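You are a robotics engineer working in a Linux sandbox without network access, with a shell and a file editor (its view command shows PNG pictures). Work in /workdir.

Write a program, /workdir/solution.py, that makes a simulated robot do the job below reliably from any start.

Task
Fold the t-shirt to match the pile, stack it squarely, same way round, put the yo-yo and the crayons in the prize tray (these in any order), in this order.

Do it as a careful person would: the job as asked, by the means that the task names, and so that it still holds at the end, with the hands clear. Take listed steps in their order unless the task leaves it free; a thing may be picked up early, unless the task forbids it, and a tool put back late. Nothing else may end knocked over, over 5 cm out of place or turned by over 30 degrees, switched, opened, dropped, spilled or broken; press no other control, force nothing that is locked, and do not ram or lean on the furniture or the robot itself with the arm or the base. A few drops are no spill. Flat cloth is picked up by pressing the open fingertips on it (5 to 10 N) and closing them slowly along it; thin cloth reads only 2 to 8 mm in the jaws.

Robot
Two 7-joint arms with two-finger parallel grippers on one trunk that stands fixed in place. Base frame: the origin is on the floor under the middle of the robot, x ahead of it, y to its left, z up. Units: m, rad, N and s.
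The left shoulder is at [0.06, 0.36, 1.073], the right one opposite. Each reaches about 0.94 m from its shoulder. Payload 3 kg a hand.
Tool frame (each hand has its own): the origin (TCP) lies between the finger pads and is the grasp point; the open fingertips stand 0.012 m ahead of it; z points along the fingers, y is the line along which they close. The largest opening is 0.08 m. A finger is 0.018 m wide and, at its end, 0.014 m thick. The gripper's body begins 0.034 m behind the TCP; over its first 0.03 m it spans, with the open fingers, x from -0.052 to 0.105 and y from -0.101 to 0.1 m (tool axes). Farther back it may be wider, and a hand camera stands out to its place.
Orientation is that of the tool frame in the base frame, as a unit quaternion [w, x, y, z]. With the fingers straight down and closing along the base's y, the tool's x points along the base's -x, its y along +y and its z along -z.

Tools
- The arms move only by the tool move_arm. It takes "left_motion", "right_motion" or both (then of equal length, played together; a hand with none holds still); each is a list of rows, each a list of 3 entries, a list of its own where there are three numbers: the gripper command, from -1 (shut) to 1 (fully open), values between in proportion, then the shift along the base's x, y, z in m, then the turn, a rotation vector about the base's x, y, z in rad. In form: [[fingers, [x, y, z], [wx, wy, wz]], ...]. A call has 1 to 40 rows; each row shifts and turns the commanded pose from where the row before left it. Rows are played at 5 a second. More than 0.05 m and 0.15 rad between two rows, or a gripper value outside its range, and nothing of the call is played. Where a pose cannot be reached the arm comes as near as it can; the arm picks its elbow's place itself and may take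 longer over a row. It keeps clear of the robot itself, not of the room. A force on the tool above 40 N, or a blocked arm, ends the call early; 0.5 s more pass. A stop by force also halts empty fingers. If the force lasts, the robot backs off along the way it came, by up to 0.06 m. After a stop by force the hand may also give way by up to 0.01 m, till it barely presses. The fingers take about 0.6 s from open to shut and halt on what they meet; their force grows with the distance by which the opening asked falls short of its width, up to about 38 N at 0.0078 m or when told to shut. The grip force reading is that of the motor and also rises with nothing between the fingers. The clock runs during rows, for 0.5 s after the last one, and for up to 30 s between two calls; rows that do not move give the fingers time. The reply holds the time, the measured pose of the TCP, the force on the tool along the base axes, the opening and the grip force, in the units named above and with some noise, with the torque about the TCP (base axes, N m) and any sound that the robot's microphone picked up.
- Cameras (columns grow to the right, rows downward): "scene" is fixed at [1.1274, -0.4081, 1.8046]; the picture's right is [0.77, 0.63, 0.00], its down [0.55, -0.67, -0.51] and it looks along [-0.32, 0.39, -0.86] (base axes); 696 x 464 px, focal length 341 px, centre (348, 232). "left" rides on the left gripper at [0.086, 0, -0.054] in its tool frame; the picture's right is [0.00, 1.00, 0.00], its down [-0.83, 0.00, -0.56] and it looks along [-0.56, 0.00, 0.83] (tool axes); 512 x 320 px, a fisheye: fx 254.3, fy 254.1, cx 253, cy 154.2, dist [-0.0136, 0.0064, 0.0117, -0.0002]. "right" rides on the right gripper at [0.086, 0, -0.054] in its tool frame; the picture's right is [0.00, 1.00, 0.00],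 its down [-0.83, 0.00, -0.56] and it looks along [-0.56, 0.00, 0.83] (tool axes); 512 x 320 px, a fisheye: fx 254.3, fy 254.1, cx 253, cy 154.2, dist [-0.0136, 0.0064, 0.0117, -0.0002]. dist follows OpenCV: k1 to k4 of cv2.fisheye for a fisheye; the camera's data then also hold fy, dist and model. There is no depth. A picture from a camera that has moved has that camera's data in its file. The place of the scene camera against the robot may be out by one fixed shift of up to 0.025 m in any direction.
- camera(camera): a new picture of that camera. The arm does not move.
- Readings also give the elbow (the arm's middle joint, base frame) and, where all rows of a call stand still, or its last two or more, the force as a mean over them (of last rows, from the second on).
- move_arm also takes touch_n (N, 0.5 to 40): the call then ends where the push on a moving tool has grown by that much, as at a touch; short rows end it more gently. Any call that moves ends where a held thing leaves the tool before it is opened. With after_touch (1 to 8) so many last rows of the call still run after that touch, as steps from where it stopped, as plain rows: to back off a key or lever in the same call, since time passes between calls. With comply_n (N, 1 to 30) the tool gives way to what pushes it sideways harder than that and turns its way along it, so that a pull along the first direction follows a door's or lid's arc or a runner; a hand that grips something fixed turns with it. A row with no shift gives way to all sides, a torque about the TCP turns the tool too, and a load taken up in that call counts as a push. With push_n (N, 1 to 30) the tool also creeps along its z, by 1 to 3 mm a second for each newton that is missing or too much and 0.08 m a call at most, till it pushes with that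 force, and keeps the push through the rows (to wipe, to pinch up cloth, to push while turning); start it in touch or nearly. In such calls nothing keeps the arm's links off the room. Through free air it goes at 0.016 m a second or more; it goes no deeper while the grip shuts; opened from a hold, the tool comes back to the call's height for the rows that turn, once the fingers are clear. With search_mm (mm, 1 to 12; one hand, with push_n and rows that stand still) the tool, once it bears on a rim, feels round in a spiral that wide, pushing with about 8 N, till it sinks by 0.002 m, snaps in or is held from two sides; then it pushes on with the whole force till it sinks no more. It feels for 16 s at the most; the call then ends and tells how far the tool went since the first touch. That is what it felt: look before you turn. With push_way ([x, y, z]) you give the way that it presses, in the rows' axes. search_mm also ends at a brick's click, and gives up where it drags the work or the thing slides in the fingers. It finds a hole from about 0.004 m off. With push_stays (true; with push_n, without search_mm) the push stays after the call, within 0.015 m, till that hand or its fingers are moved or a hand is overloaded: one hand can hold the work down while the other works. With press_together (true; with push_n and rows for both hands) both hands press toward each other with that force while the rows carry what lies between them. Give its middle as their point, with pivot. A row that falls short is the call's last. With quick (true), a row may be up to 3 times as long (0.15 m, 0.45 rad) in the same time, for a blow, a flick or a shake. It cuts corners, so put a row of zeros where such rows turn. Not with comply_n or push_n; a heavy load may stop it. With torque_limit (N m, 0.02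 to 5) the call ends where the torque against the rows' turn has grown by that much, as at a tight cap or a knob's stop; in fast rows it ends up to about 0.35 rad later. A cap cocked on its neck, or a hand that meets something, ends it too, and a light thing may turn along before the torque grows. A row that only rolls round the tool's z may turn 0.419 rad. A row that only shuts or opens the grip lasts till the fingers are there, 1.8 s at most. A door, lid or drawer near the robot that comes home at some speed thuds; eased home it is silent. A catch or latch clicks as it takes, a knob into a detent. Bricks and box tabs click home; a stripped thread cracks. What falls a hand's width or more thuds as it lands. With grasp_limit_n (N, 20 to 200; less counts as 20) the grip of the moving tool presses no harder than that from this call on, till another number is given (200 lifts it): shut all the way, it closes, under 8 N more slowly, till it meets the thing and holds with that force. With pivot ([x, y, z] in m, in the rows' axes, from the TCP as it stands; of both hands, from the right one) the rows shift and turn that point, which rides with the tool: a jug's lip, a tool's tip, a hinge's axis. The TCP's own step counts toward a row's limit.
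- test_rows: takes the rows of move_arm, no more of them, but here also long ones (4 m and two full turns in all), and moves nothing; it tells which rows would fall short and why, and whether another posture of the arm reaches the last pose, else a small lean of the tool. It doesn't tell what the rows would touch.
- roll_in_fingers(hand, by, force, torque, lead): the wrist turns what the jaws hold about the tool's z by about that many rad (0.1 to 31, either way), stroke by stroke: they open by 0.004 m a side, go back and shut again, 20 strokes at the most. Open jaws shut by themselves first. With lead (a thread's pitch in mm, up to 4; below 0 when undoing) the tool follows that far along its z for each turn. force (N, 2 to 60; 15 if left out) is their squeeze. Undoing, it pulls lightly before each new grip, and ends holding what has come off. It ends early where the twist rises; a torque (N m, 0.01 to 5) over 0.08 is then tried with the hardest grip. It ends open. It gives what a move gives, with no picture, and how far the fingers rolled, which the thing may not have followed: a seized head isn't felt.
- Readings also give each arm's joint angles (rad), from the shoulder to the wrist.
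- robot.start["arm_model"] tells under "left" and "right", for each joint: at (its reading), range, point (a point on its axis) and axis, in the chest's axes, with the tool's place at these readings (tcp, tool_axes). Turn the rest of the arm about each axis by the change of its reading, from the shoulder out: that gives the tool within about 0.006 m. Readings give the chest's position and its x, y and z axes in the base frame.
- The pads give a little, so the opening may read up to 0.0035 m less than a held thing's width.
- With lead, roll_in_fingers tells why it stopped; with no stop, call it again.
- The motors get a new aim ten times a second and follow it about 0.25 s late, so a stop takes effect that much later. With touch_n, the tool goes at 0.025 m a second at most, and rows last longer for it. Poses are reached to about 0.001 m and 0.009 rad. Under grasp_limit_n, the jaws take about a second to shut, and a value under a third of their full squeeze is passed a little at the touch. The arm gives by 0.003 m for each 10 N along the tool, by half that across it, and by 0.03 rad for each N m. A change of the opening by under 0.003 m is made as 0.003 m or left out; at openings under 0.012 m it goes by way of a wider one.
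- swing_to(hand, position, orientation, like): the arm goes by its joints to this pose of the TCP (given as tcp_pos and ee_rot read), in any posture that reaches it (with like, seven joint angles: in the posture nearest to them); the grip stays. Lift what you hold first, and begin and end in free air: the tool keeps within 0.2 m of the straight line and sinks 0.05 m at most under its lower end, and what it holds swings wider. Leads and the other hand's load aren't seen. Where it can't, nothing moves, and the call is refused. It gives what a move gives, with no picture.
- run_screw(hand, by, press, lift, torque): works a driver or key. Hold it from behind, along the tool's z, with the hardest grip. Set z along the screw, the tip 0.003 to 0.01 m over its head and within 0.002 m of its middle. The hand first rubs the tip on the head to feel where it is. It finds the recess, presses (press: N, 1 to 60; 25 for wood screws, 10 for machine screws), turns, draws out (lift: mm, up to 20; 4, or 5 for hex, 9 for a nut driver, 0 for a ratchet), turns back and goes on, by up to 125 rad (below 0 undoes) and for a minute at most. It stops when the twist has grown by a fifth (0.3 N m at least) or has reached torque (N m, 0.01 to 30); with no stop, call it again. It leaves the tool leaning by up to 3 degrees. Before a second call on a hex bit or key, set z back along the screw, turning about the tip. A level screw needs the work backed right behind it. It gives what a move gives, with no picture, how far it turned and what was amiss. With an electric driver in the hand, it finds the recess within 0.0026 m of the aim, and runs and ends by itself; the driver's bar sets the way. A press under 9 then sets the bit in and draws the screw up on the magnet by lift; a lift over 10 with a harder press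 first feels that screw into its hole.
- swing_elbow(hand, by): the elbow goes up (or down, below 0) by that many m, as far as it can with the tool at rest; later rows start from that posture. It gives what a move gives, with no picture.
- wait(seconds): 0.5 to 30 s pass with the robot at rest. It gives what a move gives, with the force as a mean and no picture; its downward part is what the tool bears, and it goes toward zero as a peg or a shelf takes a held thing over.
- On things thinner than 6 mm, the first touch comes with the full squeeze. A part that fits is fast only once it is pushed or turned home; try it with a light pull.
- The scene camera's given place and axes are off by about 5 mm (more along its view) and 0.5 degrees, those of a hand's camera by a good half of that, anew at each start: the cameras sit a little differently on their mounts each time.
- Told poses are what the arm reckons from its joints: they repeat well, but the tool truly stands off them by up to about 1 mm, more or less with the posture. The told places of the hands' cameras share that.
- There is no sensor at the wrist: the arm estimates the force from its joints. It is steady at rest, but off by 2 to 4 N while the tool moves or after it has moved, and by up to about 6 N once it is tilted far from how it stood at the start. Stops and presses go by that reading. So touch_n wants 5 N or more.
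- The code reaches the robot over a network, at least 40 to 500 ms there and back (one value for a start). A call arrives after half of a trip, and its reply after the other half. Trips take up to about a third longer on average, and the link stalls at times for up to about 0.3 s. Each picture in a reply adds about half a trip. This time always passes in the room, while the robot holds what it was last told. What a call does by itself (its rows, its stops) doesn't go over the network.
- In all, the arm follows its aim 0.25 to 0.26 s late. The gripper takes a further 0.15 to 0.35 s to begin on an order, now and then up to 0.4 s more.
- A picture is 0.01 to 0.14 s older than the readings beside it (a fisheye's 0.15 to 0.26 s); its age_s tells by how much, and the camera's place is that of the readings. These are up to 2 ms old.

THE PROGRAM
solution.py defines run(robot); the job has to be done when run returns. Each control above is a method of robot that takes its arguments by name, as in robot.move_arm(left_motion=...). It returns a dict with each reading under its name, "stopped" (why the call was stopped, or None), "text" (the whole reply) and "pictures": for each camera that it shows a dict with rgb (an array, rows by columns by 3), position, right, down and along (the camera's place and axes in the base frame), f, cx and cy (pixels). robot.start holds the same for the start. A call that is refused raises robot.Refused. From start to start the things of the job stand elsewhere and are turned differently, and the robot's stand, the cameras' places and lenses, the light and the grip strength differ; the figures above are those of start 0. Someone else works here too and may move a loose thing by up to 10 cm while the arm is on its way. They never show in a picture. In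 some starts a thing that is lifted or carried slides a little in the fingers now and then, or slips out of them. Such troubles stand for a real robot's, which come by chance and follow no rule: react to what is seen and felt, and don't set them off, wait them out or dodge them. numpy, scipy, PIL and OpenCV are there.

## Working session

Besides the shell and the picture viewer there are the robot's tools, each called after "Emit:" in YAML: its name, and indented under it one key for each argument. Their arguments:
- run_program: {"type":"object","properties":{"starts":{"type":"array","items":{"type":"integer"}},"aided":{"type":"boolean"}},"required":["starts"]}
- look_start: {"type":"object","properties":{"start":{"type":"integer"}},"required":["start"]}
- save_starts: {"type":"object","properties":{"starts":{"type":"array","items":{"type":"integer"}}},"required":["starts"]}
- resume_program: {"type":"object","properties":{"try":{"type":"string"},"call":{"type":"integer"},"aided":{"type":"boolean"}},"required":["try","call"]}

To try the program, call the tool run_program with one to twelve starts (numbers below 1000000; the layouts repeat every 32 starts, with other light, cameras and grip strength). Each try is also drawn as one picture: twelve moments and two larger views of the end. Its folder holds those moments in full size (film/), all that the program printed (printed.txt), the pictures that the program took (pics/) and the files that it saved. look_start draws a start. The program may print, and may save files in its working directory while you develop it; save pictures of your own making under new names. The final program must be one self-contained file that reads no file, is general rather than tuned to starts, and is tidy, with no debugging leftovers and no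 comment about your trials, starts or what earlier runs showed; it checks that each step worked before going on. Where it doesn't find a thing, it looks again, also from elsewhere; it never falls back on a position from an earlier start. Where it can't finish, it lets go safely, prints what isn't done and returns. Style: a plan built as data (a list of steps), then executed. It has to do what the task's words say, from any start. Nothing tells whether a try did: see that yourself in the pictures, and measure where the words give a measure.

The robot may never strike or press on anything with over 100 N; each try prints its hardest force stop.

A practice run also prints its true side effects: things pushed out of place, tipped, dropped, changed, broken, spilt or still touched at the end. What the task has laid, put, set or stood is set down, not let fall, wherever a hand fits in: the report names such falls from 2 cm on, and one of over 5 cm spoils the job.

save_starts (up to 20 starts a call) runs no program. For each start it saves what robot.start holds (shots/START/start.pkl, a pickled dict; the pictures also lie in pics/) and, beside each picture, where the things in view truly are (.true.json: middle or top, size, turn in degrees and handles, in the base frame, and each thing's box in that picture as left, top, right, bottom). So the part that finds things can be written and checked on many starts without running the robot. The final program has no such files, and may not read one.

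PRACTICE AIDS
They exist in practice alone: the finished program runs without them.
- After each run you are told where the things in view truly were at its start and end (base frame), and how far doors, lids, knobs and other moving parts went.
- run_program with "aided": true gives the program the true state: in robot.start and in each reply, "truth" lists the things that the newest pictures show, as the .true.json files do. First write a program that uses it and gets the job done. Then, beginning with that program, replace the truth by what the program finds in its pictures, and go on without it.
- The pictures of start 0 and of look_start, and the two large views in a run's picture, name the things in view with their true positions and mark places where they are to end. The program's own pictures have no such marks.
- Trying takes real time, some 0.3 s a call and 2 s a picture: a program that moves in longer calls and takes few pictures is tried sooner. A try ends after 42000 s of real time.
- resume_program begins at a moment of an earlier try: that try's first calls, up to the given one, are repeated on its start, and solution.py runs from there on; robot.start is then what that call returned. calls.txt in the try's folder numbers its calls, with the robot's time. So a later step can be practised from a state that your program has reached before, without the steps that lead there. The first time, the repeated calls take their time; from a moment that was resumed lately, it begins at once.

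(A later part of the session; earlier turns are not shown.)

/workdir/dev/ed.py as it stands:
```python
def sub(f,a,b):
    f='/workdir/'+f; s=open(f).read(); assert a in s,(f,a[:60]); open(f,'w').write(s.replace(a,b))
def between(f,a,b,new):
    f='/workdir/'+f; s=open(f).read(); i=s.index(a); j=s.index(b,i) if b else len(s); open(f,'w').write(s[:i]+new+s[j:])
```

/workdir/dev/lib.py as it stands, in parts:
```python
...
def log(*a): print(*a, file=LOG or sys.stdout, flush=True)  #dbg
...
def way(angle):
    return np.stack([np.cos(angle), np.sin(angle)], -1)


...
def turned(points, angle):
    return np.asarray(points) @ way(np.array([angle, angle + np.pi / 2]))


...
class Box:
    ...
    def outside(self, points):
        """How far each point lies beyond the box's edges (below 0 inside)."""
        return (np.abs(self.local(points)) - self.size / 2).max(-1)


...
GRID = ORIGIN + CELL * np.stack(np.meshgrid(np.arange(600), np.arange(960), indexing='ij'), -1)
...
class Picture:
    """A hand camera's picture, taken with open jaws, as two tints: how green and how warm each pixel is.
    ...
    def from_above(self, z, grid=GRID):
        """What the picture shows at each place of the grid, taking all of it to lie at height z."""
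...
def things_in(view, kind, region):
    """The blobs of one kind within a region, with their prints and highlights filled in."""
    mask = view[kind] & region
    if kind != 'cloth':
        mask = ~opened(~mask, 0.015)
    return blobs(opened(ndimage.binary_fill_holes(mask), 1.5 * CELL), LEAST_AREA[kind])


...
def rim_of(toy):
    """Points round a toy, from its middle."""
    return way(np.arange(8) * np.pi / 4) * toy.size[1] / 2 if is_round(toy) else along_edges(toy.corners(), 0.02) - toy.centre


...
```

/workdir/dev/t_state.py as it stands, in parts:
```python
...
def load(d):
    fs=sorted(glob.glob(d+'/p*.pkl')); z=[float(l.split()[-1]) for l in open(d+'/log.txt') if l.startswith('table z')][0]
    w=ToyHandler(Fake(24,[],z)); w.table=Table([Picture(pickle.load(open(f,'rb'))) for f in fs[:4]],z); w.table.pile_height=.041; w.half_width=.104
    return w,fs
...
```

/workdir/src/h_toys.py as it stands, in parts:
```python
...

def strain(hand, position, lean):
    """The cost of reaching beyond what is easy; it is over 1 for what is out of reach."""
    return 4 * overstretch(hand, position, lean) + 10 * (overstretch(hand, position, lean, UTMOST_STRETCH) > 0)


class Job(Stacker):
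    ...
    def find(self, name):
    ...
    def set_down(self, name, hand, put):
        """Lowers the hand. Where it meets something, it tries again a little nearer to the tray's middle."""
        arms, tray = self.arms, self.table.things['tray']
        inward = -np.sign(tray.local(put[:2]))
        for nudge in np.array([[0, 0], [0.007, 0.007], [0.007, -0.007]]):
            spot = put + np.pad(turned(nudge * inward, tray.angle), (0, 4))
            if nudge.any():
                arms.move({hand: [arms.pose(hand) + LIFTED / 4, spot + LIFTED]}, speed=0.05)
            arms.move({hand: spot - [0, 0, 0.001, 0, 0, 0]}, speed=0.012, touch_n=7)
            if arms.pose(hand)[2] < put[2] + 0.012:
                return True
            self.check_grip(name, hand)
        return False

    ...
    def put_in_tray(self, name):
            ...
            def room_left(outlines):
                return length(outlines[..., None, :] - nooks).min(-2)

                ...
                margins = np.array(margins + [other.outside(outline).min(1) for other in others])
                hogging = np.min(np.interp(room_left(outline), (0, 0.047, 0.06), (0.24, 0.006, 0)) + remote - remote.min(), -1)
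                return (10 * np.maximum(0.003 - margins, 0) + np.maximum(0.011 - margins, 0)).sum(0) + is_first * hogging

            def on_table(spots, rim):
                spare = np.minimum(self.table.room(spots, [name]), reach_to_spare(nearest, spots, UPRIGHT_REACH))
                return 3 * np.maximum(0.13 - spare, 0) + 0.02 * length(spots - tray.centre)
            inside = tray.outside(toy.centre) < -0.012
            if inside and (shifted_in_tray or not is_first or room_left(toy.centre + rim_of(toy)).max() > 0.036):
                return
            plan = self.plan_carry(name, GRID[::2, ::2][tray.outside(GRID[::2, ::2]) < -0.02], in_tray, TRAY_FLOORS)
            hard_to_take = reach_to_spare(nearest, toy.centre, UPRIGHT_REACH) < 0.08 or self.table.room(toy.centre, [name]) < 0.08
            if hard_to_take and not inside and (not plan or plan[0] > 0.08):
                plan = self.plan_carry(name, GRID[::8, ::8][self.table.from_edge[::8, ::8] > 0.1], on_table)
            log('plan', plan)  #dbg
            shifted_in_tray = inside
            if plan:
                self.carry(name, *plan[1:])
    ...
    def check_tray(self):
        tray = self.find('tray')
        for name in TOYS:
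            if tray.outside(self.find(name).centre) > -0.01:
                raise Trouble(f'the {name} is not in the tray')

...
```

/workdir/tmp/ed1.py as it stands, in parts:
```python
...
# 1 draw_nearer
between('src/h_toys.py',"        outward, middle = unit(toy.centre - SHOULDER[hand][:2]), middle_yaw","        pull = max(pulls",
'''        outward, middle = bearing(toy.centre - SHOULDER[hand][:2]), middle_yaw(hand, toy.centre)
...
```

View /workdir/tmp/m.png

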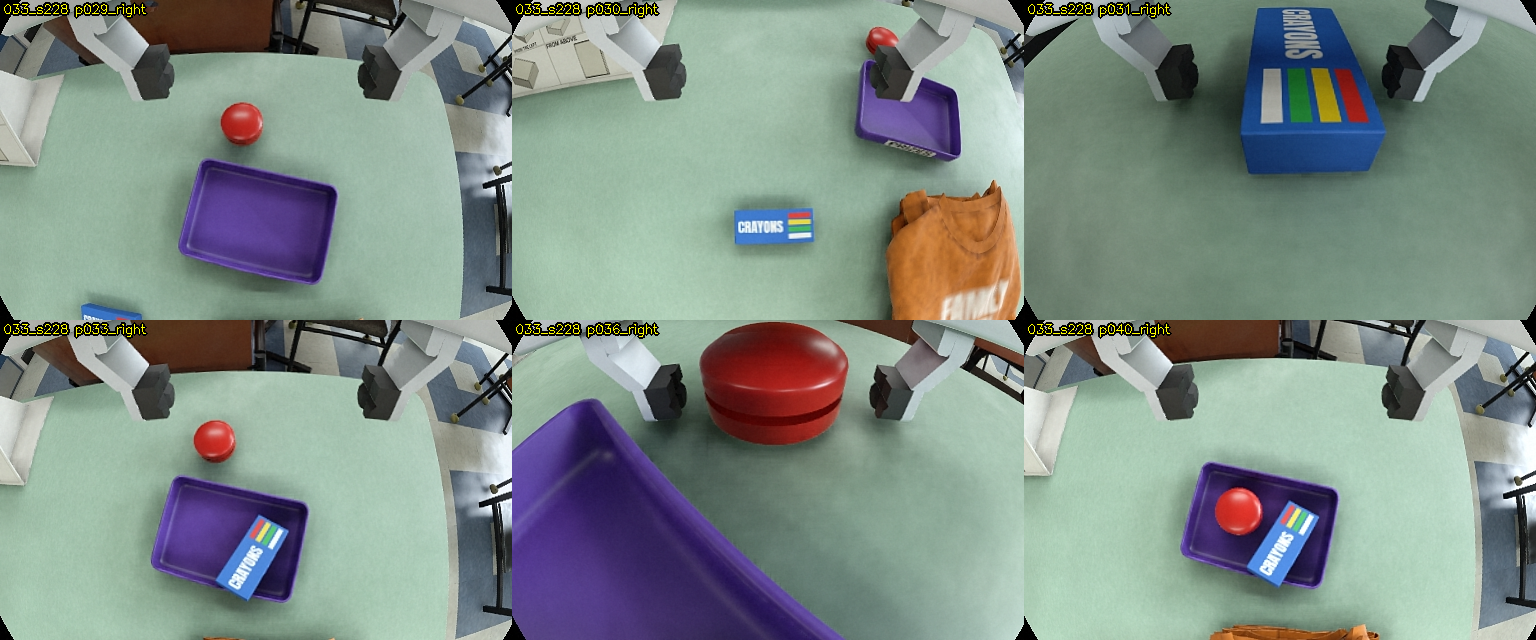

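```bash
cd /workdir && cat > dev/t_put.py <<'E'
import sys,glob,re,pickle
sys.path.insert(0,'/workdir/dev')
from lib import *
ev=lambda s:eval(s,{'Box':Box,'array':np.array,'np':np})
A=lambda s:np.array(s.split(),float)
for b in sys.argv[1:]:
  for d in sorted(glob.glob(f'/workdir/runs/{b}_start*')):
    t=open(d+'/log.txt').read()
    for m in re.finditer(r'^carry (\S+) (\w+) \[([^\]]*)\] \[([^\]]*)\]',t,re.M):
        name,hand,take,put=m[1],m[2],A(m[3]),A(m[4]); trays=re.findall(r'found tray (.*)',t[:m.start()])
        if not trays or ev(trays[-1]).outside(put[:2])>0: continue
        f=re.search(r'found %s (.*)'%name,t[m.end():]); seg=t[m.end():m.end()+f.start()]
        if 'trouble' in seg: continue
        toy,tray=ev(f[1]),ev(trays[-1]); z=float(re.search(r'table z (\S+)',t)[1])
        n=re.search(r'p\d\d\d_\w+',seg)[0]; v=Picture(pickle.load(open(f'{d}/{n}.pkl','rb'))).from_above(z)
        bl=things_in(v,name,v['seen'])[:1]; near=turned(GRID[bl[0]]-take[:2],-take[3]) if bl else np.zeros((1,2))
        print(d[-12:],name[:3],hand[0],'turn %5.2f tilt %5.2f'%(put[3]-take[3],take[4:]@way(take[3])),'err',turned(toy.centre-put[:2],-put[3]),'near %.3f'%near[:,0].min(),'out %.3f'%tray.outside(toy.centre+rim_of(toy)).max(),'stops',len(re.findall('set_down.*stopped',seg)),toy.size)
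E
OMP_NUM_THREADS=1 python3 dev/t_put.py 031 032 033 | sort -k2,2 -s
```

```text
031_start212 cra r turn -0.04 tilt -0.70 err [-0.004 -0.002] near -0.047 out -0.008 stops 0 [0.096 0.041]
031_start213 cra r turn  1.42 tilt -0.60 err [-0.     0.001] near -0.048 out -0.004 stops 1 [0.096 0.041]
031_start214 cra r turn  0.19 tilt  0.00 err [-0.001  0.002] near -0.045 out -0.006 stops 0 [0.099 0.042]
031_start216 cra r turn  3.40 tilt -0.60 err [-0.021  0.   ] near -0.072 out -0.016 stops 0 [0.096 0.043]
031_start217 cra r turn -0.12 tilt  0.00 err [ 0.002 -0.004] near -0.044 out -0.003 stops 0 [0.097 0.042]
031_start218 cra r turn -1.04 tilt  0.00 err [-0.001  0.   ] near -0.045 out -0.010 stops 0 [0.098 0.042]
031_start220 cra r turn  0.95 tilt  0.00 err [0.002 0.003] near -0.043 out -0.007 stops 0 [0.098 0.04 ]
031_start221 cra r turn -1.81 tilt  0.30 err [-0.002 -0.   ] near -0.048 out -0.007 stops 0 [0.097 0.044]
031_start222 cra r turn -1.46 tilt  0.00 err [-0.005  0.   ] near -0.049 out -0.004 stops 0 [0.095 0.04 ]
031_start223 cra r turn  0.13 tilt  0.00 err [ 0.004 -0.003] near -0.044 out -0.007 stops 0 [0.098 0.042]
032_start202 cra r turn  0.43 tilt -0.60 err [-0.034  0.007] near -0.076 out -0.014 stops 1 [0.096 0.042]
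032_start212 cra r turn  3.10 tilt -0.45 err [-0.03  -0.002] near -0.067 out -0.012 stops 0 [0.094 0.041]
032_start214 cra r turn  0.19 tilt  0.00 err [0.001 0.002] near -0.045 out -0.006 stops 0 [0.1   0.042]
032_start215 cra l turn -2.97 tilt -0.45 err [-0.029  0.005] near -0.069 out -0.007 stops 0 [0.098 0.042]
032_start220 cra r turn  0.93 tilt  0.00 err [-0.     0.002] near -0.043 out -0.004 stops 0 [0.097 0.041]
032_start223 cra r turn -0.31 tilt -0.70 err [-0.03 -0.  ] near -0.076 out -0.002 stops 0 [0.096 0.042]
032_start316 cra r turn  0.15 tilt  0.00 err [ 0.    -0.001] near -0.045 out -0.006 stops 1 [0.095 0.041]
032_start336 cra r turn -1.58 tilt  0.10 err [-0.004  0.005] near -0.047 out -0.004 stops 0 [0.095 0.043]
032_start360 cra r turn  1.24 tilt -0.40 err [-0.004  0.   ] near -0.048 out -0.002 stops 0 [0.097 0.041]
033_start224 cra r turn  0.41 tilt  0.00 err [ 0.    -0.001] near -0.047 out -0.008 stops 0 [0.096 0.041]
033_start227 cra r turn  3.34 tilt -0.45 err [-0.026  0.005] near -0.070 out 0.000 stops 1 [0.099 0.044]
033_start228 cra r turn  1.02 tilt  0.00 err [0.019 0.001] near -0.042 out 0.009 stops 2 [0.1   0.046]
033_start229 cra r turn  1.65 tilt -0.60 err [-0.005  0.003] near -0.051 out -0.002 stops 0 [0.098 0.042]
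033_start230 cra r turn -0.25 tilt -0.70 err [-0.027  0.001] near -0.078 out -0.012 stops 0 [0.096 0.042]
033_start231 cra r turn  0.55 tilt  0.00 err [-0.002 -0.002] near -0.044 out -0.007 stops 0 [0.098 0.043]
033_start232 cra r turn  1.20 tilt -0.40 err [-0.     0.002] near -0.046 out -0.006 stops 0 [0.095 0.041]
033_start233 cra r turn -0.32 tilt  0.00 err [ 0.003 -0.003] near -0.046 out -0.009 stops 0 [0.095 0.041]
033_start360 cra r turn  1.26 tilt -0.40 err [-0.004 -0.   ] near -0.048 out -0.002 stops 0 [0.097 0.041]
031_start212 yo- r turn  1.43 tilt -0.70 err [-0.005 -0.002] near -0.029 out -0.030 stops 0 [0.06  0.047]
031_start213 yo- r turn  1.34 tilt -0.40 err [0.004 0.006] near -0.024 out -0.014 stops 0 [0.06 0.05]
031_start214 yo- r turn  0.47 tilt  0.00 err [ 0.002 -0.001] near -0.019 out -0.033 stops 0 [0.055 0.052]
031_start215 yo- r turn  0.30 tilt -0.70 err [-0.003  0.003] near -0.040 out -0.004 stops 0 [0.055 0.052]
031_start216 yo- r turn  1.66 tilt -0.40 err [-0.003 -0.007] near -0.028 out -0.011 stops 0 [0.052 0.047]
031_start217 yo- r turn  0.42 tilt  0.00 err [-0.    -0.004] near -0.018 out -0.015 stops 0 [0.058 0.05 ]
031_start218 yo- r turn -0.00 tilt  0.10 err [ 0.001 -0.001] near -0.018 out -0.034 stops 0 [0.055 0.052]
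031_start219 yo- r turn  2.07 tilt -0.40 err [-0.001 -0.002] near -0.024 out -0.031 stops 0 [0.06  0.047]
031_start220 yo- r turn  0.51 tilt  0.00 err [-0.001 -0.001] near -0.021 out -0.024 stops 0 [0.052 0.053]
031_start221 yo- r turn -0.85 tilt  0.10 err [-0.001  0.   ] near -0.023 out -0.029 stops 0 [0.057 0.05 ]
031_start222 yo- r turn  0.12 tilt  0.00 err [0.001 0.004] near -0.023 out -0.022 stops 1 [0.055 0.05 ]
031_start223 yo- r turn  0.55 tilt  0.00 err [ 0.001 -0.004] near -0.019 out -0.029 stops 0 [0.058 0.05 ]
032_start202 yo- r turn  1.64 tilt -0.60 err [-0.014 -0.002] near -0.036 out -0.019 stops 2 [0.06  0.047]
032_start212 yo- r turn  1.58 tilt -0.50 err [ 0.001 -0.003] near -0.026 out -0.019 stops 0 [0.06 0.05]
032_start214 yo- r turn  0.32 tilt  0.00 err [ 0.001 -0.001] near -0.019 out -0.033 stops 1 [0.053 0.05 ]
032_start215 yo- r turn  0.91 tilt -0.50 err [ 0.01  -0.003] near -0.026 out -0.008 stops 0 [0.06  0.053]
032_start219 yo- r turn  2.22 tilt -0.40 err [-0.002 -0.005] near -0.025 out -0.033 stops 0 [0.058 0.047]
032_start220 yo- r turn  0.51 tilt  0.00 err [ 0.001 -0.001] near -0.020 out -0.035 stops 0 [0.052 0.052]
032_start223 yo- r turn  0.10 tilt  0.00 err [ 0.002 -0.005] near -0.018 out -0.021 stops 0 [0.06 0.05]
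032_start316 yo- r turn -0.10 tilt  0.00 err [ 0.001 -0.001] near -0.024 out -0.025 stops 0 [0.052 0.05 ]
032_start336 yo- r turn -2.08 tilt  0.40 err [0.001 0.001] near -0.018 out -0.023 stops 0 [0.052 0.05 ]
032_start360 yo- r turn -1.49 tilt  0.00 err [-0.     0.001] near -0.024 out -0.011 stops 0 [0.052 0.047]
033_start224 yo- r turn  0.53 tilt  0.00 err [0.004 0.003] near -0.023 out -0.019 stops 0 [0.052 0.05 ]
033_start227 yo- r turn -0.80 tilt  0.20 err [ 0.004 -0.002] near -0.019 out -0.024 stops 0 [0.058 0.047]
033_start228 yo- r turn -0.03 tilt  0.00 err [-0.    -0.004] near -0.018 out -0.027 stops 0 [0.055 0.052]
033_start229 yo- r turn  2.37 tilt -0.40 err [ 0.004 -0.004] near -0.025 out -0.021 stops 0 [0.06 0.05]
033_start230 yo- r turn  0.23 tilt  0.40 err [-0.003  0.001] near -0.017 out -0.022 stops 0 [0.06 0.05]
033_start231 yo- r turn -0.09 tilt  0.00 err [-0.    -0.001] near -0.019 out -0.027 stops 0 [0.052 0.052]
033_start232 yo- r turn -1.49 tilt  0.10 err [ 0.003 -0.002] near -0.021 out -0.020 stops 0 [0.055 0.048]
033_start233 yo- r turn  0.90 tilt -0.30 err [0.003 0.005] near -0.023 out -0.035 stops 0 [0.058 0.047]
033_start360 yo- r turn -1.49 tilt  0.00 err [-0.     0.001] near -0.023 out -0.011 stops 1 [0.052 0.047]
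```

```bash
cd /workdir && python3 - <<'E'
import glob,re,numpy as np
A=lambda s:np.array(s.split(),float)
for b in ('023','024','025','026','031','032','033'):
  for d in sorted(glob.glob(f'runs/{b}_start*')):
    t=open(d+'/log.txt').read()
    for m in re.finditer(r'^carry (\S+) (\w+) \[([^\]]*)\] \[([^\]]*)\]',t,re.M):
        put=A(m[4]); seg=re.split(r'\n(?:carry |STEP|   found)',t[m.end():])[0]
        L=[l for l in seg.split('\n') if 'set_down' in l]
        if any('stopped' in l for l in L):
            print(d[5:],m[1],put[4:],[(round(A(re.search(r'\[([^\]]*)\]',l)[1])[2]-put[2],3),re.search(r' w(\S+)',l)[1],l.split('hand)')[-1][:22] if 'stopped' in l else '') for l in L])
E
```

```text
031_start213 crayons [ 0.579 -0.156] [(np.float64(0.001), '39.7', ': the force on the too')]
031_start222 yo-yo [-0. -0.] [(np.float64(-0.001), '53.0', ': the force on the too')]
032_start202 crayons [ 0.589 -0.117] [(np.float64(0.024), '40.2', ': the force on the too'), (np.float64(0.041), '40.2', ''), (np.float64(-0.001), '40.2', '')]
032_start202 yo-yo [ 0.588 -0.117] [(np.float64(0.022), '52.6', ': the force on the too'), (np.float64(0.041), '52.6', ''), (np.float64(0.002), '52.6', ': the force on the too')]
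032_start214 yo-yo [-0. -0.] [(np.float64(0.001), '53.8', ': the force on the too')]
032_start215 yo-yo [-0.  0.] [(np.float64(-0.001), '53.4', ': the force on the too')]
032_start216 yo-yo [0.278 0.288] [(np.float64(0.0), '53.8', ': the force on the too')]
032_start219 yo-yo [-0. -0.] [(np.float64(0.001), '53.8', ': the force on the too')]
032_start223 yo-yo [-0. -0.] [(np.float64(0.0), '53.6', ': the force on the too')]
032_start316 crayons [ 0. -0.] [(np.float64(0.001), '39.6', ': the force on the too')]
032_start360 crayons [-0. -0.] [(np.float64(0.028), '28.7', ': the held thing left '), (np.float64(0.042), '0.0', ''), (np.float64(0.013), '0.0', ': the force on the too'), (np.float64(0.042), '0.0', ''), (np.float64(0.013), '0.0', ': the force on the too')]
033_start226 crayons [-0. -0.] [(np.float64(0.002), '39.5', ': the force on the too')]
033_start227 crayons [ 0.45 -0.02] [(np.float64(0.004), '39.5', ': the force on the too')]
033_start228 crayons [ 0. -0.] [(np.float64(0.017), '39.5', ': the force on the too'), (np.float64(0.042), '39.5', ''), (np.float64(0.011), '39.5', ': the force on the too')]
033_start230 crayons [ 0.397 -0.046] [(np.float64(0.003), '39.6', ': the force on the too')]
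033_start360 crayons [-0. -0.] [(np.float64(0.0), '39.6', ': the force on the too')]
033_start360 yo-yo [-0.  0.] [(np.float64(0.001), '54.1', ': the force on the too')]
```

```bash
cd /workdir && python3 - <<'E'
import sys; sys.path.insert(0,'dev')
from ed import *
sub('src/h_toys.py',"put[2] + 0.012:","put[2] + 0.0065:")
sub('src/h_toys.py','''def strain(hand''','''def lies_within(tray, toy):
    return tray.outside(toy.centre + rim_of(toy)).max() < 0.004


def strain(hand''')
sub('src/h_toys.py','''            if inside and (shifted_in_tray or not is_first or room_left(toy.centre + rim_of(toy)).max() > 0.036):
''','''            leaves_room = not is_first or room_left(toy.centre + rim_of(toy)).max() > 0.036
            if inside and (shifted_in_tray or leaves_room and lies_within(tray, toy)):
''')
sub('src/h_toys.py',"            if tray.outside(self.find(name).centre) > -0.01:","            if not lies_within(tray, self.find(name)):")
E
cat src/b_vision.py; wc -l tmp/all.txt; grep -v "All done.$" tmp/all.txt | cut -c1-260
```

```text
# ---------------------------------------------------------------- maps of the table, seen from above

CELL = 0.0025
ORIGIN = np.array([-0.2, -1.2])
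GRID = ORIGIN + CELL * np.stack(np.meshgrid(np.arange(600), np.arange(960), indexing='ij'), -1)


def sample(field, points):
    cells = np.clip(np.rint((np.asarray(points)[..., :2] - ORIGIN) / CELL), 0, np.array(field.shape) - 1).astype(int)
    return field[cells[..., 0], cells[..., 1]]


def depth(mask):
    """The distance to the mask's edge: above 0 inside, below 0 outside."""
    inner, outer = (cv2.distanceTransform(np.uint8(m), cv2.DIST_L2, 5) for m in (mask, ~mask))
    return CELL * np.clip(inner - outer, -1000, 1000)


def opened(mask, radius):
    return depth(depth(mask) > radius) >= -radius


def blobs(mask, least_area):
    """The mask's connected parts, largest first."""
    labels, _ = ndimage.label(mask)
    areas = np.bincount(labels.ravel())[1:] * CELL ** 2
    return [labels == i + 1 for i in np.argsort(-areas) if areas[i] >= least_area]


def hull(mask):
    corners = cv2.convexHull(cv2.findNonZero(np.uint8(mask)))
    return cv2.fillConvexPoly(np.zeros(mask.shape, np.uint8), corners, 1) > 0


def outline_of(mask):
    """Points 5 mm apart round a blob, counter-clockwise."""
    contours, _ = cv2.findContours(np.uint8(mask), cv2.RETR_EXTERNAL, cv2.CHAIN_APPROX_NONE)
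    points = ORIGIN + CELL * max(contours, key=len)[:, 0, ::-1]
    points = ndimage.gaussian_filter1d(points, 1.0, axis=0, mode='wrap')
    run = np.r_[0, np.cumsum(length(np.diff(points, axis=0)))]
    return np.stack([np.interp(np.arange(0, run[-1], 0.005), run, column) for column in points.T], -1)


class Picture:
    """A hand camera's picture, taken with open jaws, as two tints: how green and how warm each pixel is.

    The camera's colour cast is read off the white fingers, unless it is known already."""

    def __init__(self, shot, cast=None):
        self.rgb = shot['rgb']  #dbg
        self.camera = {key: np.asarray(value, float) for key, value in shot.items()
                       if key in ('position', 'right', 'down', 'along', 'f', 'fy', 'cx', 'cy', 'dist')}
        self.position = self.camera['position']
        red, green, blue = cv2.split(np.log(cv2.GaussianBlur(np.float32(shot['rgb']), (0, 0), 0.8) + 4))
        tints = np.dstack([green - (red + blue) / 2, red - blue])
        rows, columns = np.indices(red.shape)
        across, down = np.abs(columns - shot['cx']) / shot['f'], (rows - shot['cy']) / shot['f']
        fingers = (np.abs(across - 0.49) < 0.04) & (np.abs(down - 0.45) < 0.03)
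        gripper = (down > 0.48) | ((down > 0.15) & (across > 0.28) & (across < 0.45 + down))
        vignette = np.hypot(across, down) > 1.0
        self.cast = np.median(tints[fingers], 0) if cast is None else cast
        self.tints = np.float32(np.dstack([tints - self.cast, ~gripper & ~vignette]))

    def pixels(self, points):
        c = self.camera
        x, y, z = ((points - self.position) @ c[axis] for axis in ('right', 'down', 'along'))
        off_axis = np.hypot(x, y) + 1e-9
        angle = np.minimum(np.arctan2(off_axis, z), 1.5)
        scale = angle * np.polyval(np.r_[c['dist'][::-1], 1], angle ** 2) / off_axis
        return np.float32(c['cx'] + c['f'] * scale * x), np.float32(c['cy'] + c['fy'] * scale * y)

    def from_above(self, z, grid=GRID):
        """What the picture shows at each place of the grid, taking all of it to lie at height z."""
        green, warm, clear = cv2.split(cv2.remap(self.tints, *self.pixels(at_height(grid, z)), cv2.INTER_LINEAR))
        kinds = {'table': (green > 0.06) & (np.abs(warm) < 0.35),
                 'cloth': (warm > 0.65) & (green > -0.17),
                 'yo-yo': (warm > 0.6) & (green < -0.28),
                 'crayons': (warm < -0.4) & (green > -0.17),
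                 'tray': (warm < 0.1) & (green < -0.17),
                 'seen': True}
        return {kind: mask & (clear > 0.99) for kind, mask in kinds.items()}


def height_where_views_agree(pictures, kind, heights, grid):
    """The height of a flat thing: that at which two pictures put it in the same place."""
    def mismatch(z):
        a, b = (picture.from_above(z, grid) for picture in pictures)
        both = a['seen'] & b['seen']
        return (((a[kind] ^ b[kind]) & both).sum() + 1) / (((a[kind] | b[kind]) & both).sum() + 1)
    return min(heights, key=mismatch)


def lettering(blob, view):
    """The places of the white print inside a blob of cloth."""
    return GRID[(depth(blob) > 0.008) & view['seen'] & ~view['cloth'] & ~view['table'] & ~view['yo-yo']]


# ---------------------------------------------------------------- the shirt's pattern
# Its axes: x runs from the hem toward the collar, with the neck at 0; y is the distance from the middle line.

HALF_PATTERN = np.array([[-0.468, 0.170], [-0.193, 0.172], [-0.202, 0.212], [-0.118, 0.264],
                         [-0.044, 0.148], [-0.009, 0.066], [0.005, 0.058], [-0.008, 0.015]])
HEM, SLEEVE, SHOULDER_END, NECK_SIDE = HALF_PATTERN[[0, 3, 4, 5]]
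PRINT_MIDDLE, PRINT_AREA = np.array([-0.16, 0.0]), 0.008
WAIST, DIAGONAL = (HEM[0] + NECK_SIDE[0]) / 2, length(SLEEVE - HEM * [1, -1])
PATTERN = along_edges(np.vstack([HALF_PATTERN * [1, -1], HALF_PATTERN[::-1]]), 0.005)
PATTERN_EDGES = edge_directions(PATTERN)
EDGE_WEIGHT = 0.015


@dataclass
class Corner:
    """A corner of an outline. Its sharpness runs from 0 (none) over 0.7 (square) to 1."""
    index: int
    place: np.ndarray
    pointing: np.ndarray
    sharpness: float

    @property
    def grip(self):
        return self.place - self.pointing * np.interp(self.sharpness, (0.75, 0.95), (0.02, 0.035))


def corners_of(outline, trusted):
    pointing = (unit(outline - np.roll(outline, 7, 0)) + unit(outline - np.roll(outline, -7, 0))) / 2
    sharpness = (pointing * turned(edge_directions(outline, 7), -np.pi / 2)).sum(1)
    peaks = (sharpness == ndimage.maximum_filter1d(sharpness, 9, mode='wrap')) & (sharpness > 0.1) & trusted
    return [Corner(i, outline[i], unit(pointing[i]), sharpness[i]) for i in np.flatnonzero(peaks)]


class Shirt:
    """The shirt as it lies: its outline, and the flat pattern laid over it where the two agree best."""

    def __init__(self, blob, view, hidden, expected=None):
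        self.blob, self.middle = blob, GRID[blob].mean(0)
        self.outline = outline_of(blob)
        self.true_edge = sample(depth(hidden), self.outline) < -0.008
        self.points, self.edges = self.outline[self.true_edge], edge_directions(self.outline)[self.true_edge]
        self.tree = cKDTree(np.hstack([self.points, EDGE_WEIGHT * self.edges]))
        self.corners, self.letters = corners_of(self.outline, self.true_edge), lettering(blob, view)
        self.face_up = len(self.letters) * CELL ** 2 > 0.1 * PRINT_AREA
        fits = [self.refined(*guess) for guess in ([expected] if expected else self.guesses())]
        self.adopt(*max(fits, key=lambda fit: self.merit(*fit)))
        self.recognised = self.merit(self.neck, self.angle) > (0.25 if expected else 0.4 if self.print_shows() else 0.55)

    def adopt(self, neck, angle):
        self.neck, self.angle = neck, angle
        from_hidden_edge = cKDTree(self.outline[~self.true_edge]).query(self.place(PATTERN))[0]
        self.gaps = np.minimum(self.matches(neck, angle)[0], from_hidden_edge)

    def guesses(self):
        """Each pair of parallel bits of outline and pattern votes for a place of the neck."""
        found = []
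        for angle in np.radians(np.arange(0, 360, 5)):
            seen, own = np.nonzero(self.edges @ turned(PATTERN_EDGES, angle).T > 0.98)
            necks = self.points[seen] - turned(PATTERN, angle)[own] - self.middle
            votes = ndimage.gaussian_filter(np.histogram2d(*necks.T, 100, [[-0.5, 0.5]] * 2)[0], 1.0)
            best = np.array(np.unravel_index(votes.argmax(), votes.shape))
            found.append((votes.max(), self.middle + best * 0.01 - 0.495, angle))
        return [guess[1:] for guess in sorted(found, key=lambda guess: -guess[0])[:24]]

    def matches(self, neck, angle):
        return self.tree.query(np.hstack([neck + turned(PATTERN, angle), EDGE_WEIGHT * turned(PATTERN_EDGES, angle)]))

    def refined(self, neck, angle):
        for tolerance in (0.025, 0.02, 0.015, 0.015, 0.012, 0.012):
            gaps, nearest = self.matches(neck, angle)
            arms, normals = turned(PATTERN, angle), turned(PATTERN_EDGES, angle + np.pi / 2)
            weights = np.exp(-(gaps / tolerance) ** 2 / 2)
            errors = ((self.points[nearest] - neck - arms) * normals).sum(1)
            slopes = np.c_[normals, (turned(arms, np.pi / 2) * normals).sum(1)]
            step = np.linalg.solve(slopes.T * weights @ slopes + np.diag([1, 1, 0.05]), slopes.T @ (weights * errors))
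            neck, angle = neck + step[:2], angle + step[2]
        return neck, wrap(angle)

    def merit(self, neck, angle):
        """The length of outline that agrees, less what speaks against this fit."""
        agreed = np.exp(-(self.matches(neck, angle)[0] / 0.009) ** 2 / 2).sum()
        polygon = np.float32(PATTERN[::3])
        astray = sum(cv2.pointPolygonTest(polygon, p.tolist(), True) < -0.025 for p in turned(self.points - neck, -angle))
        misprint = length(neck + turned(PRINT_MIDDLE, angle) - self.letters.mean(0)) if self.face_up else 0
        return 0.005 * (agreed - 0.5 * astray) - 3 * max(0, misprint - 0.04)

    def place(self, points):
        return self.neck + turned(points, self.angle)

    def inside(self, place, margin=0.012):
        """The nearest place that lies at least that far within the cloth."""
        places = GRID[depth(self.blob) >= margin]
        return place if length(places - place).min() < CELL else places[length(places - place).argmin()]

    def flatness(self, point, reach=0.06):
        """The share of the pattern's edge round that point which the outline shows."""
        return np.mean(self.gaps[length(PATTERN - point) < reach] < 0.02)

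    def print_shows(self):
        """Whether the chest is up, with no sleeve lying on it."""
        aside = turned(self.letters - self.neck, -self.angle)[:, 1]
        return min((aside > 0).sum(), (aside < 0).sum()) * CELL ** 2 > 0.3 * PRINT_AREA

    def corner_at(self, point, within):
        """The outline's corner that best stands for that corner of the pattern, if there is one."""
        near = [c for c in self.corners if c.sharpness > 0.4 and length(c.place - self.place(point)) < within]
        return min(near, key=lambda c: length(c.place - self.place(point)) - 0.05 * c.sharpness, default=None)

    def spot(self, point):
        """Where a point of the pattern lies, going by the outline next to it."""
        near, neck = length(PATTERN - point) < 0.07, self.neck
        for _ in range(4):
            gaps, nearest = self.matches(neck, self.angle)
            normals, weights = turned(PATTERN_EDGES, self.angle + np.pi / 2), near * np.exp(-(gaps / 0.025) ** 2)
            errors = ((self.points[nearest] - neck - turned(PATTERN, self.angle)) * normals).sum(1)
            neck = neck + np.linalg.solve(normals.T * weights @ normals + 3 * np.eye(2), normals.T @ (weights * errors))
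        return neck + turned(point, self.angle)


32 tmp/all.txt
2 39s sim393 cr17 yr17 diag flat side strip one turned cr21 yr21 toys2 off[0.013 0.005] Trouble: the pile is out of reach|Trouble: the pile is out of reach|Trouble: the pile is out of reach|Trouble: the pile is out of reach|Trouble: the pile is out of reach|No
5 13s sim44  toys0 off[0.126 0.662] Trouble: not found: pile|Trouble: not found: pile|Not done: find the things on the table; feel the height of the table; measure the pile; move the toys out of the way; lay the shirt flat; fold its sides under; see that they 
```

```bash
cd /workdir && grep -v '#dbg$' src/*.py | awk -F: '{f=$1; sub(/^[^:]*:/,""); if (length($0)>125) print length($0), f, $0}' | wc -l;  grep -v '#dbg$' src/*.py | awk -F: '{f=$1; sub(/^[^:]*:/,""); if (length($0)>120) print length($0)}' | wc -l; sleep 560; wc -l tmp/all.txt
```

```text
41
71
69 tmp/all.txt
```

```bash
cd /workdir && sleep 570; wc -l tmp/all.txt
```

```text
107 tmp/all.txt
```

```bash
cd /workdir && for i in $(seq 56); do pgrep -f t_fake.py >/dev/null || break; sleep 10; done; wc -l tmp/all.txt; grep -v "All done.$" tmp/all.txt | cut -c1-260; grep "Trouble.*All done" tmp/all.txt | cut -c1-260
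```

```text
124 tmp/all.txt
2 39s sim393 cr17 yr17 diag flat side strip one turned cr21 yr21 toys2 off[0.013 0.005] Trouble: the pile is out of reach|Trouble: the pile is out of reach|Trouble: the pile is out of reach|Trouble: the pile is out of reach|Trouble: the pile is out of reach|No
5 13s sim44  toys0 off[0.126 0.662] Trouble: not found: pile|Trouble: not found: pile|Not done: find the things on the table; feel the height of the table; measure the pile; move the toys out of the way; lay the shirt flat; fold its sides under; see that they 
69 7s sim94  toys0 off[0.029 0.691] Trouble: the print on the pile does not show|Trouble: the print on the pile does not show|Trouble: the print on the pile does not show|Not done: measure the pile; move the toys out of the way; lay the shirt flat; fold its si
76 46s sim740 cl17 yr17 diag flat side strip turned turned one one one one one one one one one one one one one one toys0 off[0.142 0.18 ] Trouble: the shirt does not lie neatly|Trouble: the shirt is not in sight|Trouble: the shirt does not lie flat|Trouble: th
97 18s sim256 one diag!pile one!edge flat!pile+edge one!edge toys0 off[-0.352  0.264] Trouble: the cloth is out of reach|Trouble: the shirt is not in sight|Trouble: the shirt is not in sight|Trouble: the shirt is not in sight|Not done: lay the shirt flat; fold
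208 13s sim42  toys0 off[0.04  0.609] Trouble: not found: pile|Trouble: not found: pile|Not done: find the things on the table; feel the height of the table; measure the pile; move the toys out of the way; lay the shirt flat; fold its sides under; see that the
225 23s sim278 yl17 one diag!pile one!edge flat!yo-yo+edge one!edge toys0 off[-0.348  0.385] Trouble: the cloth is out of reach|Trouble: the shirt is not in sight|Trouble: the shirt is not in sight|Trouble: the shirt is not in sight|Not done: lay the shirt fla
226 27s sim349 cr17 yr17 diag flat side strip!edge turned turned!edge toys0 off[0.202 1.086] Trouble: the sides are not folded evenly|Trouble: the shirt is not in sight|Trouble: the shirt is not in sight|Trouble: the shirt is not in sight|Trouble: the shirt is
346 37s sim763 yl17 diag flat side strip turned turned one one one one one one one one one one one one one one one one toys0 off[0.169 0.053] Trouble: the shirt does not lie neatly|Trouble: the shirt does not lie flat|Trouble: the shirt does not lie flat|Troub
1008 22s sim227 cr17 yr17 diag flat!leaf side strip toys0 off[0.192 0.681] Trouble: there is no room for the pile where both hands reach|Trouble: there is no room for the pile where both hands reach|Trouble: there is no room for the pile where both hands reach
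1033 53s sim812 cl17 yr17 diag flat side strip turned turned one one one!yo-yo one!yo-yo one!yo-yo one!yo-yo one!yo-yo one!yo-yo one!yo-yo one!yo-yo one!yo-yo one!yo-yo one!yo-yo one!yo-yo one!yo-yo one!yo-yo toys0 off[0.198 0.13 ] Trouble: the shirt does not 
1056 34s sim445 diag flat side strip turned cl17 cr29 yl17 yr29 toys2 off[0.015 0.005] Trouble: the shirt does not lie neatly|Trouble: the cloth is out of reach|Trouble: the shirt does not lie neatly|Trouble: the cloth is out of reach|Trouble: the shirt does n
1093 12s sim42  toys0 off[0.033 0.674] Trouble: not found: pile|Trouble: not found: pile|Not done: find the things on the table; feel the height of the table; measure the pile; move the toys out of the way; lay the shirt flat; fold its sides under; see that th
```

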